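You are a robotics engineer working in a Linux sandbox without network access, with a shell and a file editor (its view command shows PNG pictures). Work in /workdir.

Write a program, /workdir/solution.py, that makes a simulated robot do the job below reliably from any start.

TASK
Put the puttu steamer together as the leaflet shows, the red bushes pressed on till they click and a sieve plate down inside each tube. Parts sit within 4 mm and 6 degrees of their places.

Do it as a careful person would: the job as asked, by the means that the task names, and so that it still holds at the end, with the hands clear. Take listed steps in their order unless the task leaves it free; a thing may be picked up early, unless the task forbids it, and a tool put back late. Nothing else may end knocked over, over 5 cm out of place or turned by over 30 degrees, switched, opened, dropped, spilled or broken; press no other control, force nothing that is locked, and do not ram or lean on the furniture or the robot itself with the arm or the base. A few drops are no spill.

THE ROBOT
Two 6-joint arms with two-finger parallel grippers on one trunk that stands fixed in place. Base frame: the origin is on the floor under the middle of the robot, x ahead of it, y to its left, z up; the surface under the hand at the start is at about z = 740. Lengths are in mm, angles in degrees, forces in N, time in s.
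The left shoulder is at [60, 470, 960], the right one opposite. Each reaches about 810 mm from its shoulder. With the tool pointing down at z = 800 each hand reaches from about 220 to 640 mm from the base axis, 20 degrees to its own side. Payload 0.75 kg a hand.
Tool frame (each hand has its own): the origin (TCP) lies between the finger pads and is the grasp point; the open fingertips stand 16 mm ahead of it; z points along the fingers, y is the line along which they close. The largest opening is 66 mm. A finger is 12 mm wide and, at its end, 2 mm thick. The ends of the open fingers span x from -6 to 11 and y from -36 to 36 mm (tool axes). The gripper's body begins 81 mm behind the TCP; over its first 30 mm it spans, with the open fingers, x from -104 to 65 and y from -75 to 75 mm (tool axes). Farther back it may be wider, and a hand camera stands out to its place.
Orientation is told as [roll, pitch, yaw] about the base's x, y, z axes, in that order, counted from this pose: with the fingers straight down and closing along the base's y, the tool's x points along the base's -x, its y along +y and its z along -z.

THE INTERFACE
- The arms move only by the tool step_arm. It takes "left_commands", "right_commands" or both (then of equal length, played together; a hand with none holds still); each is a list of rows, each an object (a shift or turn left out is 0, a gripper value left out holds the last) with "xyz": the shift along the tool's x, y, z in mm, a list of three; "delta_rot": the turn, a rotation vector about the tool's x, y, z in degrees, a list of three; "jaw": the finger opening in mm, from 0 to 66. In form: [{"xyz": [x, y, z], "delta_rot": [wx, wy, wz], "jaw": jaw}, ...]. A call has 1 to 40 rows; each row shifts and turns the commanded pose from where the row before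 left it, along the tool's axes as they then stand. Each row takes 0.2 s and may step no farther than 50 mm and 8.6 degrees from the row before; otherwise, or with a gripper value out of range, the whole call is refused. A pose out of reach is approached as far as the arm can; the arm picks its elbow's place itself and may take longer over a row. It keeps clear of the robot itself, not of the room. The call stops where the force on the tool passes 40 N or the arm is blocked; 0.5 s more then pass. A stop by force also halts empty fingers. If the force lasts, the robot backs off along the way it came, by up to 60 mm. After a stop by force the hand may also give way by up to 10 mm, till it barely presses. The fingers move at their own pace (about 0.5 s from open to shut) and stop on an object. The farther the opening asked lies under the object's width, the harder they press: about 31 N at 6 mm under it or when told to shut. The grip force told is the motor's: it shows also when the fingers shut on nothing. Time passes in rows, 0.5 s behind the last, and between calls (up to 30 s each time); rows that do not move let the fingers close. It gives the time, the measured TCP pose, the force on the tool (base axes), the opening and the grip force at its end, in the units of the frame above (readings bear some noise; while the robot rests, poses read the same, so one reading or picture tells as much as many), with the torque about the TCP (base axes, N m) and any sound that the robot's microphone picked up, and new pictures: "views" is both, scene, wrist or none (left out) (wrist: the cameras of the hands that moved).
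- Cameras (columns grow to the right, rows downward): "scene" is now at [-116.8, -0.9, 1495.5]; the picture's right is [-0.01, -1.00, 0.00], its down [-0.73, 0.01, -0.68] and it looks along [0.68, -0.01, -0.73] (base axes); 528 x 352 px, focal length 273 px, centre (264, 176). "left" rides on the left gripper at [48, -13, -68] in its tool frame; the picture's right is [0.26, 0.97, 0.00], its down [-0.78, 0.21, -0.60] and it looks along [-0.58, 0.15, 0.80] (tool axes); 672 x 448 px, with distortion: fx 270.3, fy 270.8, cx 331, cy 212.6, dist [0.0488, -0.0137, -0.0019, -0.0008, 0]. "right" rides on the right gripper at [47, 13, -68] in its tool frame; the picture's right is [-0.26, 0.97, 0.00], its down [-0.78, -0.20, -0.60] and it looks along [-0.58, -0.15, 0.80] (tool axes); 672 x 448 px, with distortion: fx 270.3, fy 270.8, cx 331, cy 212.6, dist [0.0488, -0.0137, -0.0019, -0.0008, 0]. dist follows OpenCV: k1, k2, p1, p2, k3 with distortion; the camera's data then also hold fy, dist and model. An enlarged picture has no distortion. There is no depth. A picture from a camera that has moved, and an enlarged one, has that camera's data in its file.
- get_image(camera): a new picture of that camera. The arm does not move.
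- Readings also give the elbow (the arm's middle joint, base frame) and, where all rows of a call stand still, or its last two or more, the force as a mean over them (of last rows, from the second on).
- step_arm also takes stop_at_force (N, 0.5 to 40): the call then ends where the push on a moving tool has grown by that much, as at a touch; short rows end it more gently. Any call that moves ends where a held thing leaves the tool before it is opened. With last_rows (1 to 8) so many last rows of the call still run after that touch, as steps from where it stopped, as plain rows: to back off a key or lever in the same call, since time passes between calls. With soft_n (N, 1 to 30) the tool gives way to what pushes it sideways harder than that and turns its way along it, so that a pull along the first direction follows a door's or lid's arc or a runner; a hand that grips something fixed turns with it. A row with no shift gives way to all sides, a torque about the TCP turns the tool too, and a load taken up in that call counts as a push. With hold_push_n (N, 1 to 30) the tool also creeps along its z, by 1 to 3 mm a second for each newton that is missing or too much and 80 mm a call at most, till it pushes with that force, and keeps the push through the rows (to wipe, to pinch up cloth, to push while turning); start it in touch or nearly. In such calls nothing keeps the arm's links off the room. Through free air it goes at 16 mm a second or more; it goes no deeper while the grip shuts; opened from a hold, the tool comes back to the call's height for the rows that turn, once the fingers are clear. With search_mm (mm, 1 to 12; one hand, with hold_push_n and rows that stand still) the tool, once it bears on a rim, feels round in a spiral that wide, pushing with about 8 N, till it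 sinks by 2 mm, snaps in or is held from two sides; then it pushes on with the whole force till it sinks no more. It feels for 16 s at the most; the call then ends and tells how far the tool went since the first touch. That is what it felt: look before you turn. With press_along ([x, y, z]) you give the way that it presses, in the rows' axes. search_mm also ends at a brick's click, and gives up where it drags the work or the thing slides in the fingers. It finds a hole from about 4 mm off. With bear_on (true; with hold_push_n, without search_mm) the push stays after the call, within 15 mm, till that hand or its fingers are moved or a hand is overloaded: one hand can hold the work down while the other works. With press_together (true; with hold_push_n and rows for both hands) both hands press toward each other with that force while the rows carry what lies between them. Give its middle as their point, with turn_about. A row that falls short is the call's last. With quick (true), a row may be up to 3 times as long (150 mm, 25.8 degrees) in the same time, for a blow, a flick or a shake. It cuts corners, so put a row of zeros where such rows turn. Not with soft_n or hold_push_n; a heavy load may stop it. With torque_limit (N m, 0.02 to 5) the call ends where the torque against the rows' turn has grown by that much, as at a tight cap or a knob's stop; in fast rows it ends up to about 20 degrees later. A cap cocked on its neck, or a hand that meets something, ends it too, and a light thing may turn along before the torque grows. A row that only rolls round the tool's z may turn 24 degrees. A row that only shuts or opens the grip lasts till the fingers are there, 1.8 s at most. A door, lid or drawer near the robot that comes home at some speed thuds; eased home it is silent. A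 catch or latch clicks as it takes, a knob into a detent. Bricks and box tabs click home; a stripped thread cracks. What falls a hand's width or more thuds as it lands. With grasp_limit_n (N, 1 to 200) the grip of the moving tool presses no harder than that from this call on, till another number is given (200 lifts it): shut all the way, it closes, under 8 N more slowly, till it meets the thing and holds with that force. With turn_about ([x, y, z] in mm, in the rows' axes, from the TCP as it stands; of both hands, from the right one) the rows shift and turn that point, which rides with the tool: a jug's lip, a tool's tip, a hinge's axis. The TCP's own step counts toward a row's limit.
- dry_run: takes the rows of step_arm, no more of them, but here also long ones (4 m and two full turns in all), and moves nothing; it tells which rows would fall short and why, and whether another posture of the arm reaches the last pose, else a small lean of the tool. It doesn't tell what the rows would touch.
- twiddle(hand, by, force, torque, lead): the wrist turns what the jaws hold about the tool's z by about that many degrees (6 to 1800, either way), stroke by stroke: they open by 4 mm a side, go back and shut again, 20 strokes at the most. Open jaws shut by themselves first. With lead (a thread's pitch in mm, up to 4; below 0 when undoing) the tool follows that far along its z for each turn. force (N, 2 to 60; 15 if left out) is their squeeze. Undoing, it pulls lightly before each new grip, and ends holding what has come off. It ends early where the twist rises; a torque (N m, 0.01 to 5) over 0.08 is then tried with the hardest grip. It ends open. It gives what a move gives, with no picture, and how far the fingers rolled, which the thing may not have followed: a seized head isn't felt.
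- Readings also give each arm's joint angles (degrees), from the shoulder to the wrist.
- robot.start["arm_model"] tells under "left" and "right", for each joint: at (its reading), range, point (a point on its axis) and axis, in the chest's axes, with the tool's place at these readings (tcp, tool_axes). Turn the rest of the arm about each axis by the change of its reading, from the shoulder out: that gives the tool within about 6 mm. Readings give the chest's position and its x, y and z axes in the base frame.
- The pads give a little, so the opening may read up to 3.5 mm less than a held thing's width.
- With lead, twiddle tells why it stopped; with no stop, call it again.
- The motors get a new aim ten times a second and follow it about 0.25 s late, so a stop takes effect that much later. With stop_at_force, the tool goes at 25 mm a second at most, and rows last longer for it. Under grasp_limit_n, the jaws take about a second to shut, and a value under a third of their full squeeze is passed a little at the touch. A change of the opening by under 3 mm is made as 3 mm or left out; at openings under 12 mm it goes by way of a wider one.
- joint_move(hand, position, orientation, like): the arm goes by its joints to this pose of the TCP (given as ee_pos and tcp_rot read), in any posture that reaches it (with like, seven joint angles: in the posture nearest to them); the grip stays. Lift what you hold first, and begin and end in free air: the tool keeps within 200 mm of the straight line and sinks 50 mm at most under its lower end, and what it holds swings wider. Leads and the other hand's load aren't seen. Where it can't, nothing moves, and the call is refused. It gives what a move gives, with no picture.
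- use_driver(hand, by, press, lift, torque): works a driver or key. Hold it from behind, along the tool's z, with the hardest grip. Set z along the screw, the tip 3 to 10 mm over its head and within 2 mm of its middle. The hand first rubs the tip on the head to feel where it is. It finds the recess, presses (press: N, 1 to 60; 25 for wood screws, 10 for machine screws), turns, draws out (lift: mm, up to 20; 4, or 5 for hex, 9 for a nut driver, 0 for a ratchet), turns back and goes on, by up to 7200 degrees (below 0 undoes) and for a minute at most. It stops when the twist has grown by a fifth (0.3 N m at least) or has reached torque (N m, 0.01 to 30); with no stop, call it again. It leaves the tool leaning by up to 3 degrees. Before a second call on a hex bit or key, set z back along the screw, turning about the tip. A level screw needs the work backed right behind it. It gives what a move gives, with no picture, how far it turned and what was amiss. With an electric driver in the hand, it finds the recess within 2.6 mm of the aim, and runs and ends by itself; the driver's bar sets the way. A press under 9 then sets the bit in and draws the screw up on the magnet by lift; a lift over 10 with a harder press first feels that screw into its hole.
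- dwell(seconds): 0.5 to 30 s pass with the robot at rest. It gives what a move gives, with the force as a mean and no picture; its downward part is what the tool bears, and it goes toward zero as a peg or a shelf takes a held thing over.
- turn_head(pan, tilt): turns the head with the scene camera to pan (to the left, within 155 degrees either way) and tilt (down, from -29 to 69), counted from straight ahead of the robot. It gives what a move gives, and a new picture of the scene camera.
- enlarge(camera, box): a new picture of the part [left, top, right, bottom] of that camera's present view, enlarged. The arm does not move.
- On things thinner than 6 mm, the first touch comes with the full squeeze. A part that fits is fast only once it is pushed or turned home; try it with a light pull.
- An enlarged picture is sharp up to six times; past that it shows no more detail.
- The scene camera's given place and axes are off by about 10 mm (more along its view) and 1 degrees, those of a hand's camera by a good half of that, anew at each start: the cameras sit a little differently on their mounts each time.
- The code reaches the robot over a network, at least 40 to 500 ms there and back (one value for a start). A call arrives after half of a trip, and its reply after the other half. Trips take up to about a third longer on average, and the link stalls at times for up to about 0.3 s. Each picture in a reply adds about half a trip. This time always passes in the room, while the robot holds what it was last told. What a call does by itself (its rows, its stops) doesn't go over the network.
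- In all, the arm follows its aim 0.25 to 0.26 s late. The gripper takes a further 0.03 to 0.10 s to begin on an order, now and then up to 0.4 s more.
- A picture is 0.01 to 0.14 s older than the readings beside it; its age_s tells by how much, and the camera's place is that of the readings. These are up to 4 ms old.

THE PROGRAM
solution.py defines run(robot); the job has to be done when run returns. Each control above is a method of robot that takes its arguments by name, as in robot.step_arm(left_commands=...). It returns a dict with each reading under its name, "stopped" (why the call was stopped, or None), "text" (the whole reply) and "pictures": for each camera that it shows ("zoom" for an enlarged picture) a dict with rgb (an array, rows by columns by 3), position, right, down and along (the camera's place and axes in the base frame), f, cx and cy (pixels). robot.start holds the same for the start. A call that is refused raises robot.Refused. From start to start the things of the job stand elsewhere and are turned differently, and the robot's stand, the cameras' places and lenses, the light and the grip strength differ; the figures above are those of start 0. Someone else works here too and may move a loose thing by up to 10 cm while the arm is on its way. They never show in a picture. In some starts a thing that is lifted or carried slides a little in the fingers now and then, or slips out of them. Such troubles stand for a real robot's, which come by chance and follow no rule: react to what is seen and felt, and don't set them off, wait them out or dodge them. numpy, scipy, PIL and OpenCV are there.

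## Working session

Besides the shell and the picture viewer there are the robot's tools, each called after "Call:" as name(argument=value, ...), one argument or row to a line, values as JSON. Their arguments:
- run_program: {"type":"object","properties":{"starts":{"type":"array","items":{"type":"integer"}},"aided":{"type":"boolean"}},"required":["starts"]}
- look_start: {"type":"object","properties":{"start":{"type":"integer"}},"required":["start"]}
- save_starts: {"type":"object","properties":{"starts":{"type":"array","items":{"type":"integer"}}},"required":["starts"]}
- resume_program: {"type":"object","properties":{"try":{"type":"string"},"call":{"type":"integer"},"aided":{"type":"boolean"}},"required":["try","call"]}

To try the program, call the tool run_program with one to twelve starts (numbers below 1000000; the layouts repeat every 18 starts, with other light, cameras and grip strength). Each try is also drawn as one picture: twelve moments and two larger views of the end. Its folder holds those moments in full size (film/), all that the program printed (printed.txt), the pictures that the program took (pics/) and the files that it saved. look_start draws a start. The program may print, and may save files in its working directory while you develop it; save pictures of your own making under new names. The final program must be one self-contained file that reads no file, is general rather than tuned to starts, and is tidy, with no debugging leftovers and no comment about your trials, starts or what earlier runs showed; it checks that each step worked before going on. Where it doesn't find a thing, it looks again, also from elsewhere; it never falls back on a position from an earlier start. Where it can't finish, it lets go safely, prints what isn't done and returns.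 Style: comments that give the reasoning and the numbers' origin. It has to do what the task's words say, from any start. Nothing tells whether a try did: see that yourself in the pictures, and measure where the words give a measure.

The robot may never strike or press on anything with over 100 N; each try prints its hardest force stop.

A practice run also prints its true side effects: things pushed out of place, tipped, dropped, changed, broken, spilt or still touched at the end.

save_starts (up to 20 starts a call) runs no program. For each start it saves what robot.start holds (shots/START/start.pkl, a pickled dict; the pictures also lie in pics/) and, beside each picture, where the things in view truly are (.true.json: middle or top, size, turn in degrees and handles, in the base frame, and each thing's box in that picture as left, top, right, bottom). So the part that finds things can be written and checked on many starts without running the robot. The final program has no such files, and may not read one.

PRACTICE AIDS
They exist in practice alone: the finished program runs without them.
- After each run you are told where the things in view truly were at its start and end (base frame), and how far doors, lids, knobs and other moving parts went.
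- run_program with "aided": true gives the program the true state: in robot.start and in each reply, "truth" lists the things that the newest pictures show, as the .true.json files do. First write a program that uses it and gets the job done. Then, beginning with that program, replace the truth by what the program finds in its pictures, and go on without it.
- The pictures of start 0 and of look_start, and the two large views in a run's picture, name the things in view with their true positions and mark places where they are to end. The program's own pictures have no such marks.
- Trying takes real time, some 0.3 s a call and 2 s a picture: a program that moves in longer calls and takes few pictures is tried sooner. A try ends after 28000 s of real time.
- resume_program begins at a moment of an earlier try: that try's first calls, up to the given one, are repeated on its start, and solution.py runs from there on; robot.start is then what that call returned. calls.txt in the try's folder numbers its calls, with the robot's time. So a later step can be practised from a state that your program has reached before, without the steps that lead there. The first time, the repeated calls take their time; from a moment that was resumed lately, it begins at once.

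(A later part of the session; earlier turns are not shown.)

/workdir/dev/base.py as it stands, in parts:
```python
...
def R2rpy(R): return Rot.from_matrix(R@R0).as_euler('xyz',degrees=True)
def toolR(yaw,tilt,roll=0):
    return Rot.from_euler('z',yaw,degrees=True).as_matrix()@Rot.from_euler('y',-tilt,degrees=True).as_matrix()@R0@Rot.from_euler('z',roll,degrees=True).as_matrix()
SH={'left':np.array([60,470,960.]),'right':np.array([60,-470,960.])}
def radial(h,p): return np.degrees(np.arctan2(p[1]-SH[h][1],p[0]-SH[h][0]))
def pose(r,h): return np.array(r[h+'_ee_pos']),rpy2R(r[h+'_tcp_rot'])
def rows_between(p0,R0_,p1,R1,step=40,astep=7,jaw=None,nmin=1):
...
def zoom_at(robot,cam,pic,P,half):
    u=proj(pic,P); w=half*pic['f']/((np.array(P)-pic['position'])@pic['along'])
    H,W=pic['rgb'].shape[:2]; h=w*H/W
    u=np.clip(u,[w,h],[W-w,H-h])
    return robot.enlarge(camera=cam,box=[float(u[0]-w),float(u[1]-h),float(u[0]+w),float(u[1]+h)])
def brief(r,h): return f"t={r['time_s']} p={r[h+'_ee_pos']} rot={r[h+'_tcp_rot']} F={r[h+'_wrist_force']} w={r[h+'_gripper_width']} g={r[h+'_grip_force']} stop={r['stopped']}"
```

View /workdir/pics/a.png

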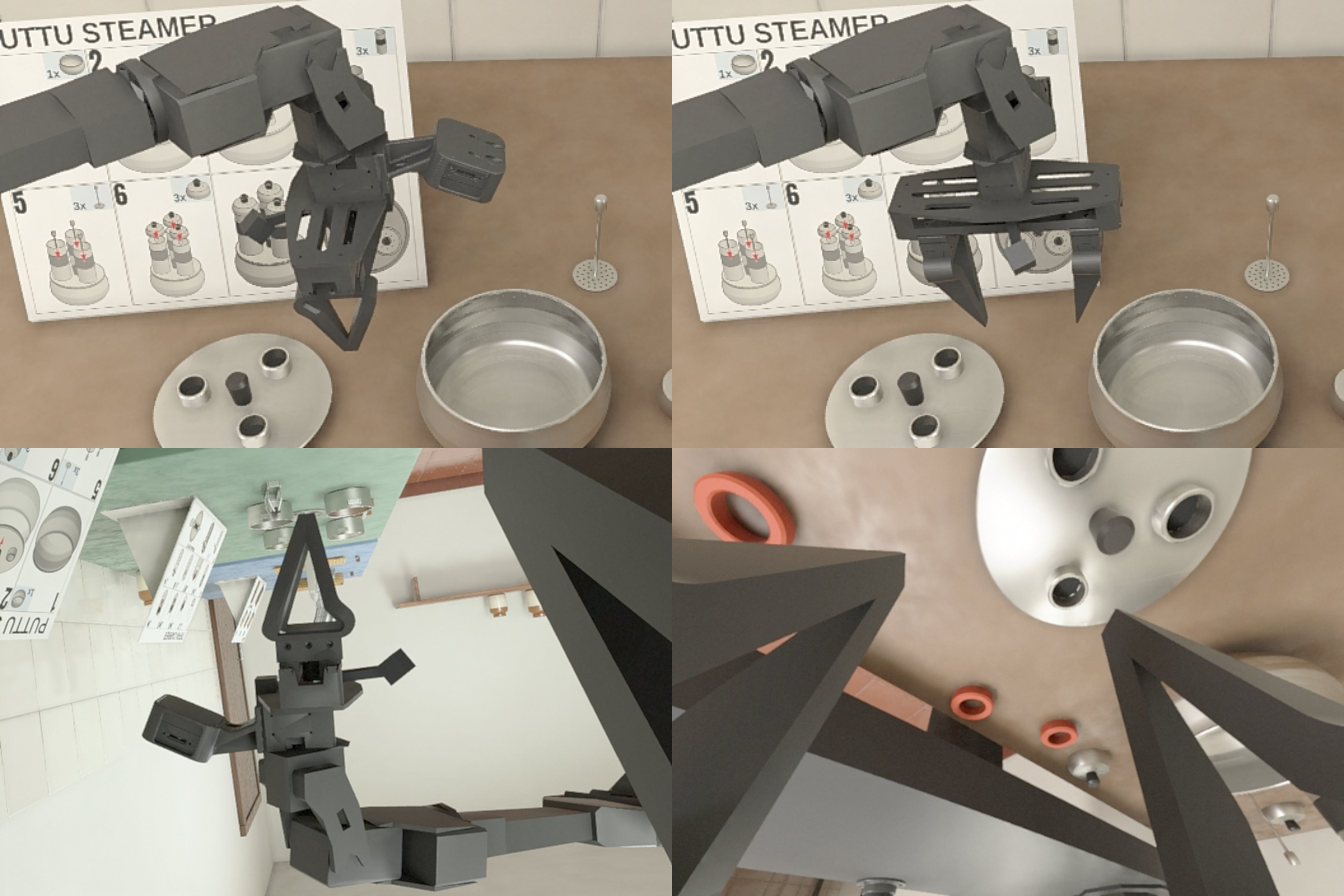

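```bash
cd /workdir; cat >> dev/base.py <<'E'
class Arm:
    def __init__(s,robot,h): s.r=robot; s.h=h; s.last=robot.start; s.p,s.R=pose(robot.start,h)
    def jm(s,p,R,**k):
        s.last=s.r.joint_move(hand=s.h,position=[float(v) for v in p],orientation=R2rpy(R).tolist(),**k); s.p,s.R=np.array(p,float),R; return s.last
    def rows(s,rows,**k):
        s.last=s.r.step_arm(**{s.h+'_commands':rows},**k); return s.last
    def to(s,p,R=None,step=30,jaw=None,hold=0,**k):
        R=s.R if R is None else R; p=np.array(p,float)
        r=s.rows(rows_between(s.p,s.R,p,R,step=step,jaw=jaw)+[{}]*hold,**k); s.p,s.R=p,R; return r
    def settle(s,p,n=2):
        for i in range(n):
            e=np.array(p)-pose(s.last,s.h)[0]; s.to(s.p+e,hold=1)
    def jaw(s,w,**k): return s.rows([{'jaw':w}],**k)
    def b(s): return brief(s.last,s.h)
def near(truth,name,xy): return min([t for t in truth if t['name']==name],key=lambda t:np.hypot(t['centre'][0]-xy[0],t['centre'][1]-xy[1]))
E
cat dev/base.py - > solution.py <<'E'
def run(robot):
    s=robot.start; sc=s['pictures']['scene']
    A={h:Arm(robot,h) for h in SH}
    for name,h,xy,z,w in (('rubber bush','left',(267,408),760,66),('nozzle lid','left',(437,246),780,45),('vented cap','right',(434,-184),778,45),('sieve plate','right',(398,-309),852,45),('puttu tube','right',(489,-278),850,66)):
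        a=A[h]; oh='left' if h=='right' else 'right'; o=A[oh]; sg=1 if h=='left' else -1
        o.jm([330,-sg*400,1100],toolR(0,0))
        yaw=radial(h,xy); R=toolR(yaw,0)
        a.jm([*xy,z+150],R); a.to([*xy,z+45],jaw=w); a.settle([*xy,z+35]); r=robot.get_image(camera=h)
        a.to(a.p+[0,0,-30],step=10); a.settle([*xy,z],1); print(name,a.b())
        keep=a.p.copy()
        r=a.jaw(0,views='wrist'); print(' shut',a.b(),near(r['truth'],name,xy))
        r=a.to(a.p+[0,0,220],views='both'); print(' lift',a.b(),near(r['truth'],name,xy))
        P=np.array([380,sg*90,1030.])
        a.jm(P,toolR(0,0))
        o.jm([380,-sg*130,1020],toolR(sg*90,54))
        r=robot.get_image(camera=oh); t=near(r['truth'],name,P[:2]); print(' view',a.b(),t)
        half={'nozzle lid':110,'puttu tube':120,'sieve plate':110}.get(name,65)
        zoom_at(robot,oh,r['pictures'][oh],t['centre'],half)
        a.to(P,toolR(0,0)@Rot.from_euler('x',50*sg,degrees=True).as_matrix())
        r=robot.get_image(camera=oh); t=near(r['truth'],name,P[:2]); print(' view',a.b(),t)
        zoom_at(robot,oh,r['pictures'][oh],t['centre'],half)
        a.to(P,toolR(0,0))
        o.jm([330,-sg*400,1100],toolR(0,0))
        a.jm(keep+[0,0,200],R); a.to(keep+[0,0,20]); a.to(keep,step=5); a.jaw(w); a.to(keep+[0,0,220])
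E
```

```text
(no output)
```

Call:
run_program(
  starts=[0],
  aided=true,
)

```text
start 0: the program ran to its end; ended at 157 s after 120 calls; force stops 0; side effects: none; picture: runs/005_start0/film.png
truly, at the start (base frame, mm): steamer pot middle [428.0, -15.0, 780.0], turned -97.0 degrees; nozzle lid middle [437.0, 246.0, 762.0], turned -6.0 degrees; puttu tube middle [633.0, -431.0, 803.0], turned -139.0 degrees; sieve plate middle [602.0, -107.0, 797.0], turned -65.0 degrees; vented cap middle [423.0, -475.0, 760.0], turned -76.0 degrees; puttu tube middle [489.0, -278.0, 803.0], turned 39.0 degrees; sieve plate middle [398.0, -309.0, 797.0], turned 66.0 degrees; vented cap middle [434.0, -184.0, 760.0], turned -171.0 degrees; puttu tube middle [308.0, -447.0, 803.0], turned -180.0 degrees; sieve plate middle [260.0, -289.0, 797.0], turned 99.0 degrees; vented cap middle [251.0, -45.0, 760.0], turned 167.0 degrees; rubber bush middle [230.0, 175.0, 747.0], turned -178.0 degrees; rubber bush middle [265.0, 52.0, 747.0], turned 95.0 degrees; rubber bush middle [267.0, 408.0, 747.0], turned 168.0 degrees; leaflet middle [667.0, 292.0, 873.0], turned -85.0 degrees
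truly, at the end (base frame, mm): steamer pot middle [428.0, -15.0, 780.0], turned -97.0 degrees; nozzle lid middle [435.0, 247.0, 762.0], turned -6.0 degrees; puttu tube middle [633.0, -431.0, 803.0], turned -139.0 degrees; sieve plate middle [602.0, -107.0, 797.0], turned -65.0 degrees; vented cap middle [423.0, -475.0, 760.0], turned -76.0 degrees; puttu tube middle [488.0, -278.0, 803.0], turned 39.0 degrees; sieve plate middle [399.0, -309.0, 797.0], turned 72.0 degrees; vented cap middle [423.0, -179.0, 760.0], turned -171.0 degrees; puttu tube middle [308.0, -447.0, 803.0], turned -180.0 degrees; sieve plate middle [260.0, -289.0, 797.0], turned 99.0 degrees; vented cap middle [251.0, -45.0, 760.0], turned 167.0 degrees; rubber bush middle [230.0, 175.0, 747.0], turned -178.0 degrees; rubber bush middle [265.0, 52.0, 747.0], turned 95.0 degrees; rubber bush middle [269.0, 412.0, 747.0], turned 164.0 degrees; leaflet middle [667.0, 292.0, 873.0], turned -85.0 degrees
[64.0, 64.0, 40.0], 'yaw': 152.0, 'tilt': 1, 'foot_top_z': [982.0, 1023.0]}
 view t=83.2 p=[380.8, -87.9, 1010.7] rot=[48.0, 1.7, 0.6] F=[6.0, 4.4, -0.6] w=17.1 g=31.1 stop=None {'name': 'vented cap', 'centre': [381.0, -74.0, 997.0], 'size': [64.0, 64.0, 40.0], 'yaw': 160.0, 'tilt': 48, 'foot_top_z': [951.0, 1042.0]}
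sieve plate t=103.9 p=[398.2, -310.4, 851.8] rot=[-0.1, 0.3, 25.7] F=[2.4, 0.1, 2.8] w=45.0 g=0.0 stop=None
 shut t=104.9 p=[397.9, -309.9, 851.3] rot=[-0.1, 0.2, 25.6] F=[-1.6, -1.1, 2.3] w=11.5 g=31.4 stop=None {'name': 'sieve plate', 'centre': [399.0, -309.0, 797.0], 'size': [48.0, 48.0, 114.0], 'yaw': 66.0, 'tilt': 1, 'foot_top_z': [740.0, 854.0]}
 lift t=107.2 p=[399.1, -310.2, 1053.3] rot=[-0.2, 2.4, 25.4] F=[-0.8, -0.6, -4.6] w=11.5 g=30.8 stop=None {'name': 'sieve plate', 'centre': [399.0, -310.0, 999.0], 'size': [48.0, 48.0, 114.0], 'yaw': 66.0, 'tilt': 2, 'foot_top_z': [941.0, 1057.0]}
 view t=108.7 p=[380.7, -92.4, 1022.3] rot=[-0.8, 0.8, 0.2] F=[-6.7, -7.0, -5.0] w=11.5 g=31.1 stop=None {'name': 'sieve plate', 'centre': [382.0, -91.0, 967.0], 'size': [48.0, 48.0, 114.0], 'yaw': 45.0, 'tilt': 1, 'foot_top_z': [910.0, 1025.0]}
 view t=113.4 p=[380.5, -87.9, 1010.7] rot=[48.1, 1.5, 0.6] F=[5.5, 3.7, -0.5] w=11.5 g=31.1 stop=None {'name': 'sieve plate', 'centre': [381.0, -48.0, 973.0], 'size': [48.0, 48.0, 114.0], 'yaw': 33.0, 'tilt': 48, 'foot_top_z': [910.0, 1037.0]}
puttu tube t=133.8 p=[489.2, -278.7, 849.7] rot=[0.1, 0.3, 24.4] F=[1.7, 1.1, 1.6] w=66.0 g=0.1 stop=None
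 shut t=135.3 p=[489.0, -278.8, 849.3] rot=[0.0, 0.3, 24.3] F=[3.7, 0.6, 10.3] w=54.6 g=31.3 stop=None {'name': 'puttu tube', 'centre': [489.0, -279.0, 803.0], 'size': [56.0, 56.0, 125.0], 'yaw': 39.0, 'tilt': 0, 'foot_top_z': [740.0, 865.0]}
 lift t=137.5 p=[491.2, -277.7, 1055.0] rot=[-0.1, 1.6, 24.2] F=[-6.4, -3.4, -6.0] w=54.6 g=30.9 stop=None {'name': 'puttu tube', 'centre': [491.0, -277.0, 1008.0], 'size': [56.0, 56.0, 125.0], 'yaw': 39.0, 'tilt': 1, 'foot_top_z': [945.0, 1071.0]}
 view t=139.1 p=[379.2, -93.1, 1021.6] rot=[-1.0, 0.9, 0.2] F=[-4.8, -4.9, -3.6] w=54.6 g=30.8 stop=None {'name': 'puttu tube', 'centre': [380.0, -92.0, 974.0], 'size': [56.0, 56.0, 125.0], 'yaw': 15.0, 'tilt': 1, 'foot_top_z': [911.0, 1037.0]}
 view t=144.0 p=[381.1, -89.0, 1007.1] rot=[48.1, 2.1, 0.3] F=[5.6, 4.2, -1.7] w=54.6 g=30.5 stop=None {'name': 'puttu tube', 'centre': [381.0, -55.0, 974.0], 'size': [56.0, 56.0, 125.0], 'yaw': 10.0, 'tilt': 48, 'foot_top_z': [908.0, 1041.0]}
```

```bash
cd /workdir; head -15 runs/005_start0/printed.txt | sed "s/'name': //; s/'size': \[[^]]*\],//" | cut -c1-230; ls runs/005_start0/pics/*.png | xargs -n1 basename | tr '\n' ' '; cat > dev/mont.py <<'E'
import cv2,sys,glob,numpy as np
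def mont(files,out,cols=3,w=528,gamma=0.8,label=True):
    ims=[]
    for f in files:
        i=cv2.imread(f) if isinstance(f,str) else f
        i=cv2.resize(i,(w,w*2//3),interpolation=cv2.INTER_AREA); i=(255*(i/255.)**gamma).astype(np.uint8)
        if label and isinstance(f,str): cv2.putText(i,f.split('/')[-1][:-4],(3,14),0,0.45,(0,255,255),1)
        ims.append(i)
    while len(ims)%cols: ims.append(ims[0]*0)
    cv2.imwrite(out,np.vstack([np.hstack(ims[k:k+cols]) for k in range(0,len(ims),cols)]))
if __name__=='__main__':
    mont(sys.argv[3:],'/workdir/pics/a.png',int(sys.argv[1]),int(sys.argv[2]))
E
python3 dev/mont.py 3 528 runs/005_start0/pics/*zoom.png
```

```text
rubber bush t=9.8 p=[266.2, 408.8, 758.1] rot=[0.2, 0.1, -16.6] F=[0.7, -0.3, 3.2] w=66.0 g=0.2 stop=None
 shut t=11.4 p=[265.7, 408.8, 757.8] rot=[0.2, 0.2, -16.5] F=[-1.5, -0.3, 0.2] w=36.0 g=25.4 stop=None {'rubber bush', 'centre': [267.0, 412.0, 749.0],  'yaw': 167.0, 'tilt': 2, 'foot_top_z': [740.0, 757.0]}
 lift t=13.7 p=[266.6, 408.7, 970.1] rot=[-0.1, 1.6, -16.6] F=[0.1, -0.5, -2.1] w=36.0 g=24.9 stop=None {'rubber bush', 'centre': [266.0, 400.0, 960.0],  'yaw': 163.0, 'tilt': 6, 'foot_top_z': [950.0, 971.0]}
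 view t=16.1 p=[380.3, 91.8, 1022.7] rot=[0.6, 0.6, -0.1] F=[-5.6, 7.3, -3.1] w=35.6 g=25.4 stop=None {'rubber bush', 'centre': [380.0, 92.0, 1016.0],  'yaw': 175.0, 'tilt': 6, 'foot_top_z': [1004.0, 1027.0]}
 view t=20.8 p=[379.6, 88.2, 1010.6] rot=[-48.1, 1.7, -0.6] F=[5.3, -4.0, -0.3] w=35.6 g=25.0 stop=None {'rubber bush', 'centre': [393.0, 86.0, 1018.0],  'yaw': 179.0, 'tilt': 53, 'foot_top_z': [994.0, 1042.0]}
nozzle lid t=42.4 p=[436.2, 245.9, 779.7] rot=[0.1, 0.5, -30.5] F=[2.1, -1.2, 2.7] w=45.0 g=0.1 stop=None
 shut t=44.0 p=[436.2, 246.1, 778.7] rot=[0.0, 0.4, -30.7] F=[2.3, -1.6, 9.4] w=20.5 g=31.1 stop=None {'nozzle lid', 'centre': [437.0, 247.0, 762.0],  'yaw': -6.0, 'tilt': 0, 'foot_top_z': [740.0, 784.0]}
 lift t=46.2 p=[435.5, 245.6, 975.7] rot=[0.2, 3.2, -30.8] F=[0.3, 0.1, -5.6] w=20.5 g=30.8 stop=None {'nozzle lid', 'centre': [434.0, 243.0, 959.0],  'yaw': -9.0, 'tilt': 2, 'foot_top_z': [932.0, 986.0]}
 view t=47.8 p=[380.4, 92.3, 1019.9] rot=[0.8, 0.6, -0.3] F=[-6.2, 7.3, -6.8] w=20.5 g=30.9 stop=None {'nozzle lid', 'centre': [378.0, 92.0, 1004.0],  'yaw': 20.0, 'tilt': 4, 'foot_top_z': [975.0, 1034.0]}
 view t=52.4 p=[380.0, 89.1, 1004.6] rot=[-47.5, 2.0, -0.7] F=[5.8, -4.0, -2.2] w=20.5 g=30.9 stop=None {'nozzle lid', 'centre': [393.0, 80.0, 1006.0],  'yaw': 17.0, 'tilt': 48, 'foot_top_z': [907.0, 1105.0]}
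vented cap t=73.7 p=[433.7, -184.1, 777.9] rot=[0.2, 0.4, 37.5] F=[1.6, 1.2, 3.7] w=45.0 g=0.3 stop=None
 shut t=74.7 p=[434.5, -184.0, 779.2] rot=[0.1, 0.2, 37.5] F=[0.0, 1.6, 10.5] w=17.1 g=30.8 stop=None {'vented cap', 'centre': [435.0, -184.0, 760.0],  'yaw': -171.0, 'tilt': 0, 'foot_top_z': [740.0, 780.0]}
 lift t=77.0 p=[433.8, -186.0, 971.5] rot=[-0.1, 2.9, 37.4] F=[-0.2, -1.0, -3.7] w=17.1 g=31.0 stop=None {'vented cap', 'centre': [433.0, -186.0, 952.0],  'yaw': -171.0, 'tilt': 2, 'foot_top_z': [930.0, 973.0]}
 view t=78.5 p=[379.7, -92.1, 1022.3] rot=[-0.9, 0.6, 0.1] F=[-7.0, -7.5, -4.9] w=17.1 g=31.1 stop=None {'vented cap', 'centre': [380.0, -90.0, 1002.0],  'yaw': 152.0, 'tilt': 1, 'foot_top_z': [982.0, 1023.0]}
 view t=83.2 p=[380.8, -87.9, 1010.7] rot=[48.0, 1.7, 0.6] F=[6.0, 4.4, -0.6] w=17.1 g=31.1 stop=None {'vented cap', 'centre': [381.0, -74.0, 997.0],  'yaw': 160.0, 'tilt': 48, 'foot_top_z': [951.0, 1042.0]}
000_left.png 000_right.png 000_scene.png 007_left.png 010_left.png 012_left.png 012_scene.png 015_right.png 016_zoom.png 019_right.png 020_zoom.png 036_left.png 039_left.png 040_left.png 040_scene.png 043_right.png 044_zoom.png 047_right.png 048_zoom.png 064_right.png 067_right.png 068_right.png 068_scene.png 071_left.png 072_zoom.png 075_left.png 076_zoom.png 092_right.png 095_right.png 096_right.png 096_scene.png 099_left.png 100_zoom.png 103_left.png 104_zoom.png 119_right.png 123_right.png 124_right.png 124_scene.png 127_left.png 128_zoom.png 130_left.png 131_zoom.png 
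```

View /workdir/pics/a.png

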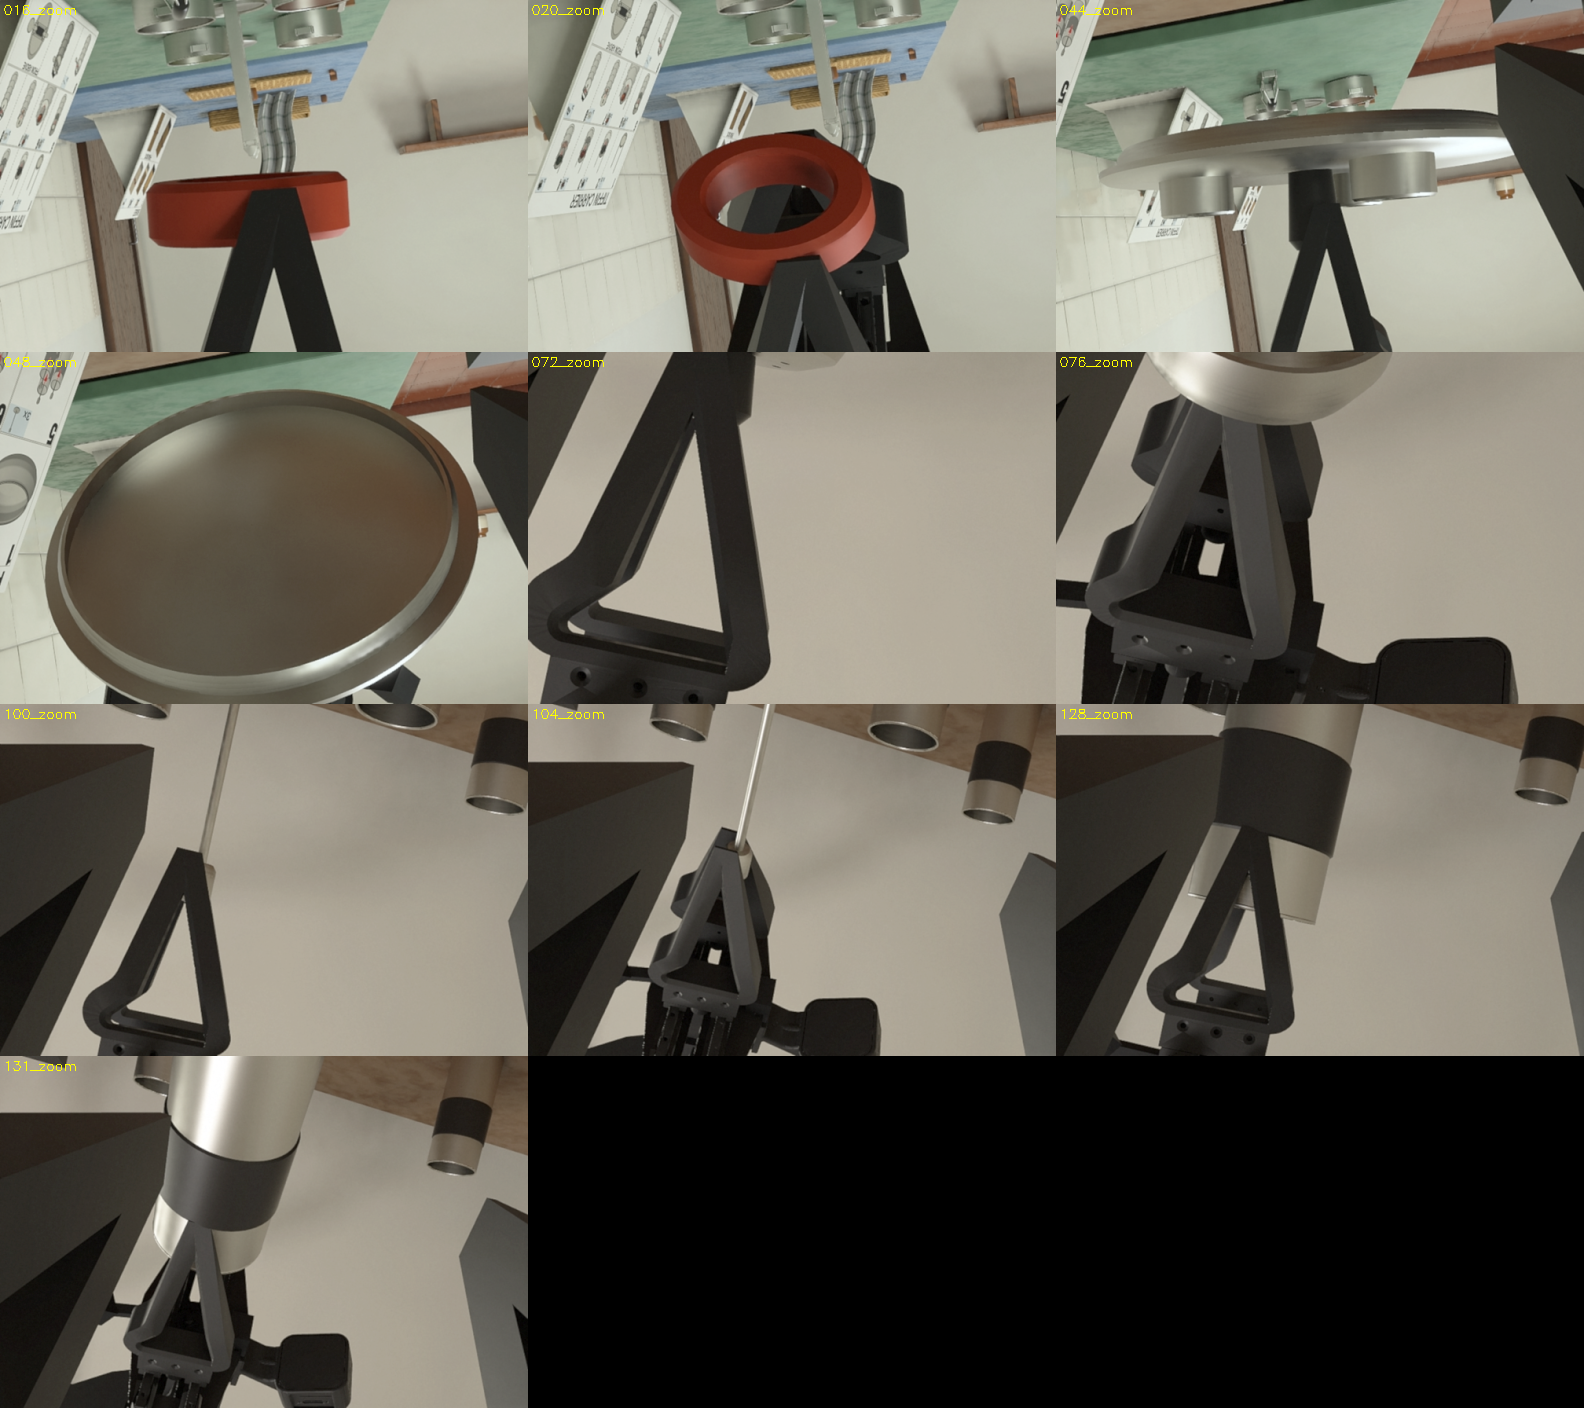

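```bash
cd /workdir/runs/005_start0/pics; python3 /workdir/dev/mont.py 3 528 007_left.png 010_left.png 012_left.png 036_left.png 040_left.png 068_right.png 096_right.png 119_right.png 124_right.png 071_left.png 075_left.png 130_left.png
```

```text
(no output)
```

View /workdir/pics/a.png

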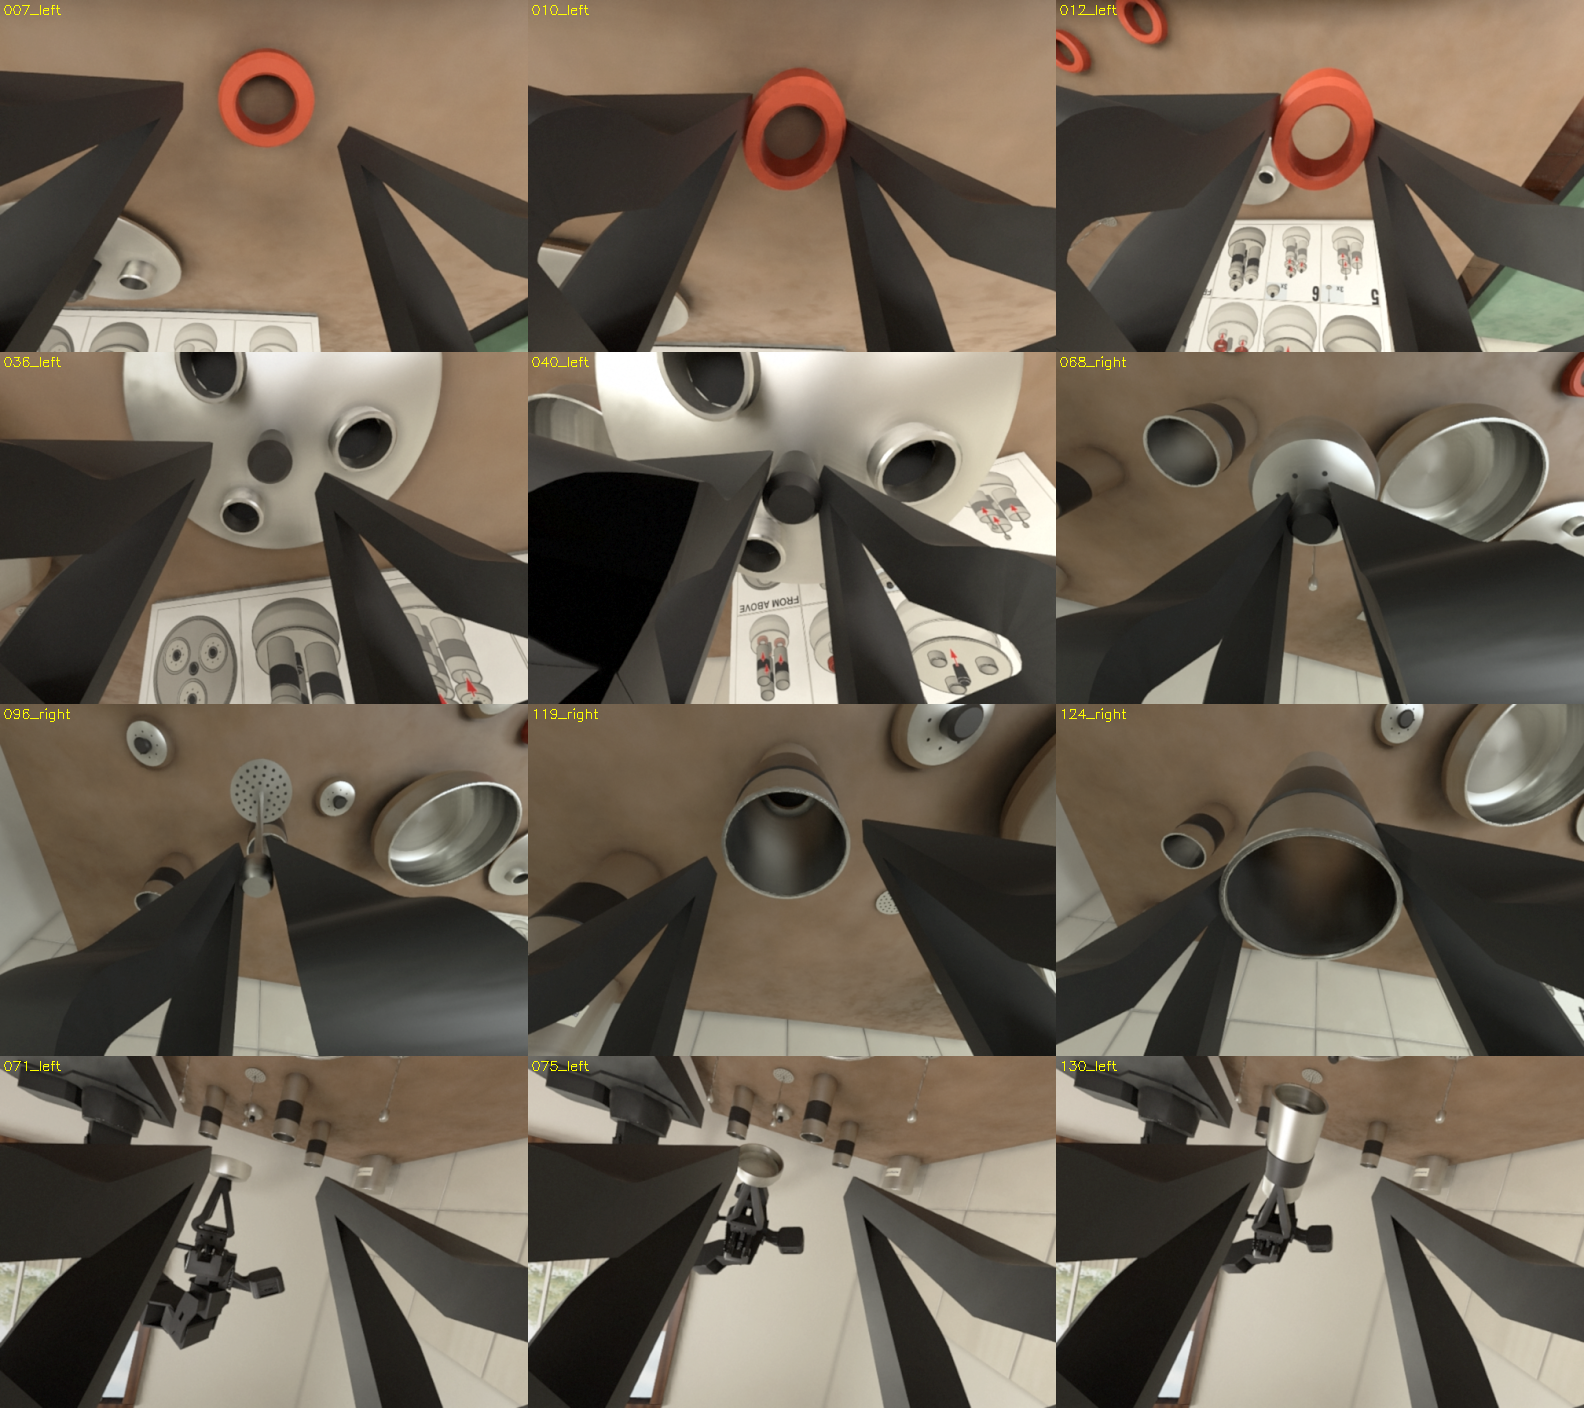

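```bash
cd /workdir; cat dev/base.py - > solution.py <<'E'
def run(robot):
    s=robot.start; A={h:Arm(robot,h) for h in SH}; log=[]
    rng=np.random.default_rng(int(s['left_ee_pos'][0]*10))
    for h in SH:
        a=A[h]; oh='left' if h=='right' else 'right'; o=A[oh]; sg=1 if h=='left' else -1
        o.jm([250,-sg*520,1130],toolR(0,0))
        for i in range(22):
            tilt=[0,0,20,40][i%4]
            while True:
                p=np.array([rng.uniform(250,480),sg*rng.uniform(-80,400),rng.uniform(950,1080)])
                d=np.hypot(*(p-SH[h])[:2])
                if 280+2.5*tilt<d<500+2.5*tilt: break
            roll=rng.choice([0,0,rng.uniform(-90,90),rng.choice([-1,1])*rng.uniform(140,170)])
            if abs(roll)>90 and tilt: p[2]=max(p[2],1000)
            yaw=radial(h,p)+(rng.uniform(-30,30) if i%3==0 and tilt else 0)
            try: r=a.jm(p,toolR(yaw,tilt,roll),like=[0,0,0,90,0,60,0])
            except robot.Refused as e: print('refused',p,tilt,roll,e); continue
            r=a.rows([{}],views='wrist')
            d={k:v for k,v in r.items() if k not in('pictures',)}; d['pic']=r['pictures'][h]; d['hand']=h; d['cmd']=(a.p,a.R); log.append(d)
            if i==0: print(r['truth'][:3])
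    pickle.dump({'start':s,'log':log},open('log.pkl','wb'))
E
```

```text
(no output)
```

Call:
run_program(
  starts=[0,3,6],
  aided=true,
)

```text
start 0: the program ran to its end; ended at 140 s after 90 calls; force stops 0; side effects: none; picture: runs/006_start0/film.png
truly, at the start (base frame, mm): steamer pot middle [428.0, -15.0, 780.0], turned -97.0 degrees; nozzle lid middle [437.0, 246.0, 762.0], turned -6.0 degrees; puttu tube middle [633.0, -431.0, 803.0], turned -139.0 degrees; sieve plate middle [602.0, -107.0, 797.0], turned -65.0 degrees; vented cap middle [423.0, -475.0, 760.0], turned -76.0 degrees; puttu tube middle [489.0, -278.0, 803.0], turned 39.0 degrees; sieve plate middle [398.0, -309.0, 797.0], turned 66.0 degrees; vented cap middle [434.0, -184.0, 760.0], turned -171.0 degrees; puttu tube middle [308.0, -447.0, 803.0], turned -180.0 degrees; sieve plate middle [260.0, -289.0, 797.0], turned 99.0 degrees; vented cap middle [251.0, -45.0, 760.0], turned 167.0 degrees; rubber bush middle [230.0, 175.0, 747.0], turned -178.0 degrees; rubber bush middle [265.0, 52.0, 747.0], turned 95.0 degrees; rubber bush middle [267.0, 408.0, 747.0], turned 168.0 degrees; leaflet middle [667.0, 292.0, 873.0], turned -85.0 degrees
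truly, at the end (base frame, mm): steamer pot middle [428.0, -15.0, 780.0], turned -97.0 degrees; nozzle lid middle [437.0, 246.0, 762.0], turned -6.0 degrees; puttu tube middle [633.0, -431.0, 803.0], turned -139.0 degrees; sieve plate middle [602.0, -107.0, 797.0], turned -65.0 degrees; vented cap middle [423.0, -475.0, 760.0], turned -76.0 degrees; puttu tube middle [489.0, -278.0, 803.0], turned 39.0 degrees; sieve plate middle [398.0, -309.0, 797.0], turned 66.0 degrees; vented cap middle [434.0, -184.0, 760.0], turned -171.0 degrees; puttu tube middle [308.0, -447.0, 803.0], turned -180.0 degrees; sieve plate middle [260.0, -289.0, 797.0], turned 99.0 degrees; vented cap middle [251.0, -45.0, 760.0], turned 167.0 degrees; rubber bush middle [230.0, 175.0, 747.0], turned -178.0 degrees; rubber bush middle [265.0, 52.0, 747.0], turned 95.0 degrees; rubber bush middle [267.0, 408.0, 747.0], turned 168.0 degrees
[{'name': 'steamer pot', 'centre': [428.0, -15.0, 780.0], 'size': [182.0, 182.0, 80.0], 'yaw': -97.0, 'tilt': 0, 'foot_top_z': [740.0, 820.0]}, {'name': 'nozzle lid', 'centre': [437.0, 246.0, 762.0], 'size': [170.0, 170.0, 44.0], 'yaw': -6.0, 'tilt': 0, 'foot_top_z': [740.0, 784.0]}, {'name': 'puttu tube', 'centre': [633.0, -431.0, 803.0], 'size': [56.0, 56.0, 125.0], 'yaw': -139.0, 'tilt': 0, 'foot_top_z': [740.0, 865.0]}]
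[{'name': 'steamer pot', 'centre': [428.0, -15.0, 780.0], 'size': [182.0, 182.0, 80.0], 'yaw': -97.0, 'tilt': 0, 'foot_top_z': [740.0, 820.0]}, {'name': 'nozzle lid', 'centre': [437.0, 246.0, 762.0], 'size': [170.0, 170.0, 44.0], 'yaw': -6.0, 'tilt': 0, 'foot_top_z': [740.0, 784.0]}, {'name': 'puttu tube', 'centre': [633.0, -431.0, 803.0], 'size': [56.0, 56.0, 125.0], 'yaw': -139.0, 'tilt': 0, 'foot_top_z': [740.0, 865.0]}]

start 3: the program ran to its end; ended at 137 s after 90 calls; force stops 0; side effects: none; picture: runs/006_start3/film.png
truly, at the start (base frame, mm): steamer pot middle [380.0, 67.0, 780.0], turned 101.0 degrees; nozzle lid middle [430.0, 333.0, 762.0], turned -21.0 degrees; puttu tube middle [617.0, -10.0, 803.0], turned -162.0 degrees; sieve plate middle [453.0, -354.0, 797.0], turned 4.0 degrees; vented cap middle [495.0, -149.0, 760.0], turned -166.0 degrees; puttu tube middle [387.0, -157.0, 803.0], turned -150.0 degrees; sieve plate middle [322.0, -258.0, 797.0], turned -27.0 degrees; vented cap middle [513.0, -263.0, 760.0], turned -19.0 degrees; puttu tube middle [717.0, -130.0, 803.0], turned 32.0 degrees; sieve plate middle [257.0, -379.0, 797.0], turned 4.0 degrees; vented cap middle [343.0, -403.0, 760.0], turned -23.0 degrees; rubber bush middle [272.0, 220.0, 747.0], turned 8.0 degrees; rubber bush middle [273.0, 294.0, 747.0], turned 105.0 degrees; rubber bush middle [236.0, 405.0, 747.0], turned 24.0 degrees; leaflet middle [700.0, 278.0, 873.0], turned -97.0 degrees
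truly, at the end (base frame, mm): steamer pot middle [380.0, 67.0, 780.0], turned 101.0 degrees; nozzle lid middle [430.0, 333.0, 762.0], turned -21.0 degrees; puttu tube middle [617.0, -10.0, 803.0], turned -162.0 degrees; sieve plate middle [453.0, -354.0, 797.0], turned 4.0 degrees; vented cap middle [495.0, -149.0, 760.0], turned -166.0 degrees; puttu tube middle [387.0, -157.0, 803.0], turned -150.0 degrees; sieve plate middle [322.0, -258.0, 797.0], turned -27.0 degrees; vented cap middle [513.0, -263.0, 760.0], turned -19.0 degrees; puttu tube middle [717.0, -130.0, 803.0], turned 32.0 degrees; sieve plate middle [257.0, -379.0, 797.0], turned 4.0 degrees; vented cap middle [343.0, -403.0, 760.0], turned -23.0 degrees; rubber bush middle [272.0, 220.0, 747.0], turned 8.0 degrees; rubber bush middle [273.0, 294.0, 747.0], turned 105.0 degrees; rubber bush middle [236.0, 405.0, 747.0], turned 24.0 degrees
[{'name': 'steamer pot', 'centre': [380.0, 67.0, 780.0], 'size': [182.0, 182.0, 80.0], 'yaw': 101.0, 'tilt': 0, 'foot_top_z': [740.0, 820.0]}, {'name': 'nozzle lid', 'centre': [430.0, 333.0, 762.0], 'size': [170.0, 170.0, 44.0], 'yaw': -21.0, 'tilt': 0, 'foot_top_z': [740.0, 784.0]}, {'name': 'puttu tube', 'centre': [617.0, -10.0, 803.0], 'size': [56.0, 56.0, 125.0], 'yaw': -162.0, 'tilt': 0, 'foot_top_z': [740.0, 865.0]}]
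[{'name': 'steamer pot', 'centre': [380.0, 67.0, 780.0], 'size': [182.0, 182.0, 80.0], 'yaw': 101.0, 'tilt': 0, 'foot_top_z': [740.0, 820.0]}, {'name': 'nozzle lid', 'centre': [430.0, 333.0, 762.0], 'size': [170.0, 170.0, 44.0], 'yaw': -21.0, 'tilt': 0, 'foot_top_z': [740.0, 784.0]}, {'name': 'puttu tube', 'centre': [617.0, -10.0, 803.0], 'size': [56.0, 56.0, 125.0], 'yaw': -162.0, 'tilt': 0, 'foot_top_z': [740.0, 865.0]}]

start 6: the program ran to its end; ended at 141 s after 90 calls; force stops 0; side effects: none; picture: runs/006_start6/film.png
truly, at the start (base frame, mm): steamer pot middle [394.0, 66.0, 780.0], turned 87.0 degrees; nozzle lid middle [441.0, 320.0, 762.0], turned -168.0 degrees; puttu tube middle [447.0, -94.0, 803.0], turned -127.0 degrees; sieve plate middle [321.0, -391.0, 797.0], turned -88.0 degrees; vented cap middle [433.0, -394.0, 760.0], turned 3.0 degrees; puttu tube middle [638.0, -341.0, 803.0], turned -158.0 degrees; sieve plate middle [599.0, -158.0, 797.0], turned -151.0 degrees; vented cap middle [229.0, -6.0, 760.0], turned 158.0 degrees; puttu tube middle [391.0, -238.0, 803.0], turned 157.0 degrees; sieve plate middle [286.0, -128.0, 797.0], turned 85.0 degrees; vented cap middle [233.0, -242.0, 760.0], turned -151.0 degrees; rubber bush middle [210.0, 173.0, 747.0], turned 138.0 degrees; rubber bush middle [273.0, 251.0, 747.0], turned 90.0 degrees; rubber bush middle [209.0, 351.0, 747.0], turned 37.0 degrees; leaflet middle [672.0, 270.0, 873.0], turned -95.0 degrees
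truly, at the end (base frame, mm): steamer pot middle [394.0, 66.0, 780.0], turned 87.0 degrees; nozzle lid middle [441.0, 320.0, 762.0], turned -168.0 degrees; puttu tube middle [447.0, -94.0, 803.0], turned -127.0 degrees; sieve plate middle [321.0, -391.0, 797.0], turned -88.0 degrees; vented cap middle [433.0, -394.0, 760.0], turned 3.0 degrees; puttu tube middle [638.0, -341.0, 803.0], turned -158.0 degrees; sieve plate middle [599.0, -158.0, 797.0], turned -151.0 degrees; vented cap middle [229.0, -6.0, 760.0], turned 158.0 degrees; puttu tube middle [391.0, -238.0, 803.0], turned 157.0 degrees; sieve plate middle [286.0, -128.0, 797.0], turned 85.0 degrees; vented cap middle [233.0, -242.0, 760.0], turned -151.0 degrees; rubber bush middle [210.0, 173.0, 747.0], turned 138.0 degrees; rubber bush middle [273.0, 251.0, 747.0], turned 90.0 degrees; rubber bush middle [209.0, 351.0, 747.0], turned 37.0 degrees
[{'name': 'steamer pot', 'centre': [394.0, 66.0, 780.0], 'size': [182.0, 182.0, 80.0], 'yaw': 87.0, 'tilt': 0, 'foot_top_z': [740.0, 820.0]}, {'name': 'nozzle lid', 'centre': [441.0, 320.0, 762.0], 'size': [170.0, 170.0, 44.0], 'yaw': -168.0, 'tilt': 0, 'foot_top_z': [740.0, 784.0]}, {'name': 'puttu tube', 'centre': [447.0, -94.0, 803.0], 'size': [56.0, 56.0, 125.0], 'yaw': -127.0, 'tilt': 0, 'foot_top_z': [740.0, 865.0]}]
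[{'name': 'steamer pot', 'centre': [394.0, 66.0, 780.0], 'size': [182.0, 182.0, 80.0], 'yaw': 87.0, 'tilt': 0, 'foot_top_z': [740.0, 820.0]}, {'name': 'nozzle lid', 'centre': [441.0, 320.0, 762.0], 'size': [170.0, 170.0, 44.0], 'yaw': -168.0, 'tilt': 0, 'foot_top_z': [740.0, 784.0]}, {'name': 'puttu tube', 'centre': [447.0, -94.0, 803.0], 'size': [56.0, 56.0, 125.0], 'yaw': -127.0, 'tilt': 0, 'foot_top_z': [740.0, 865.0]}]
```

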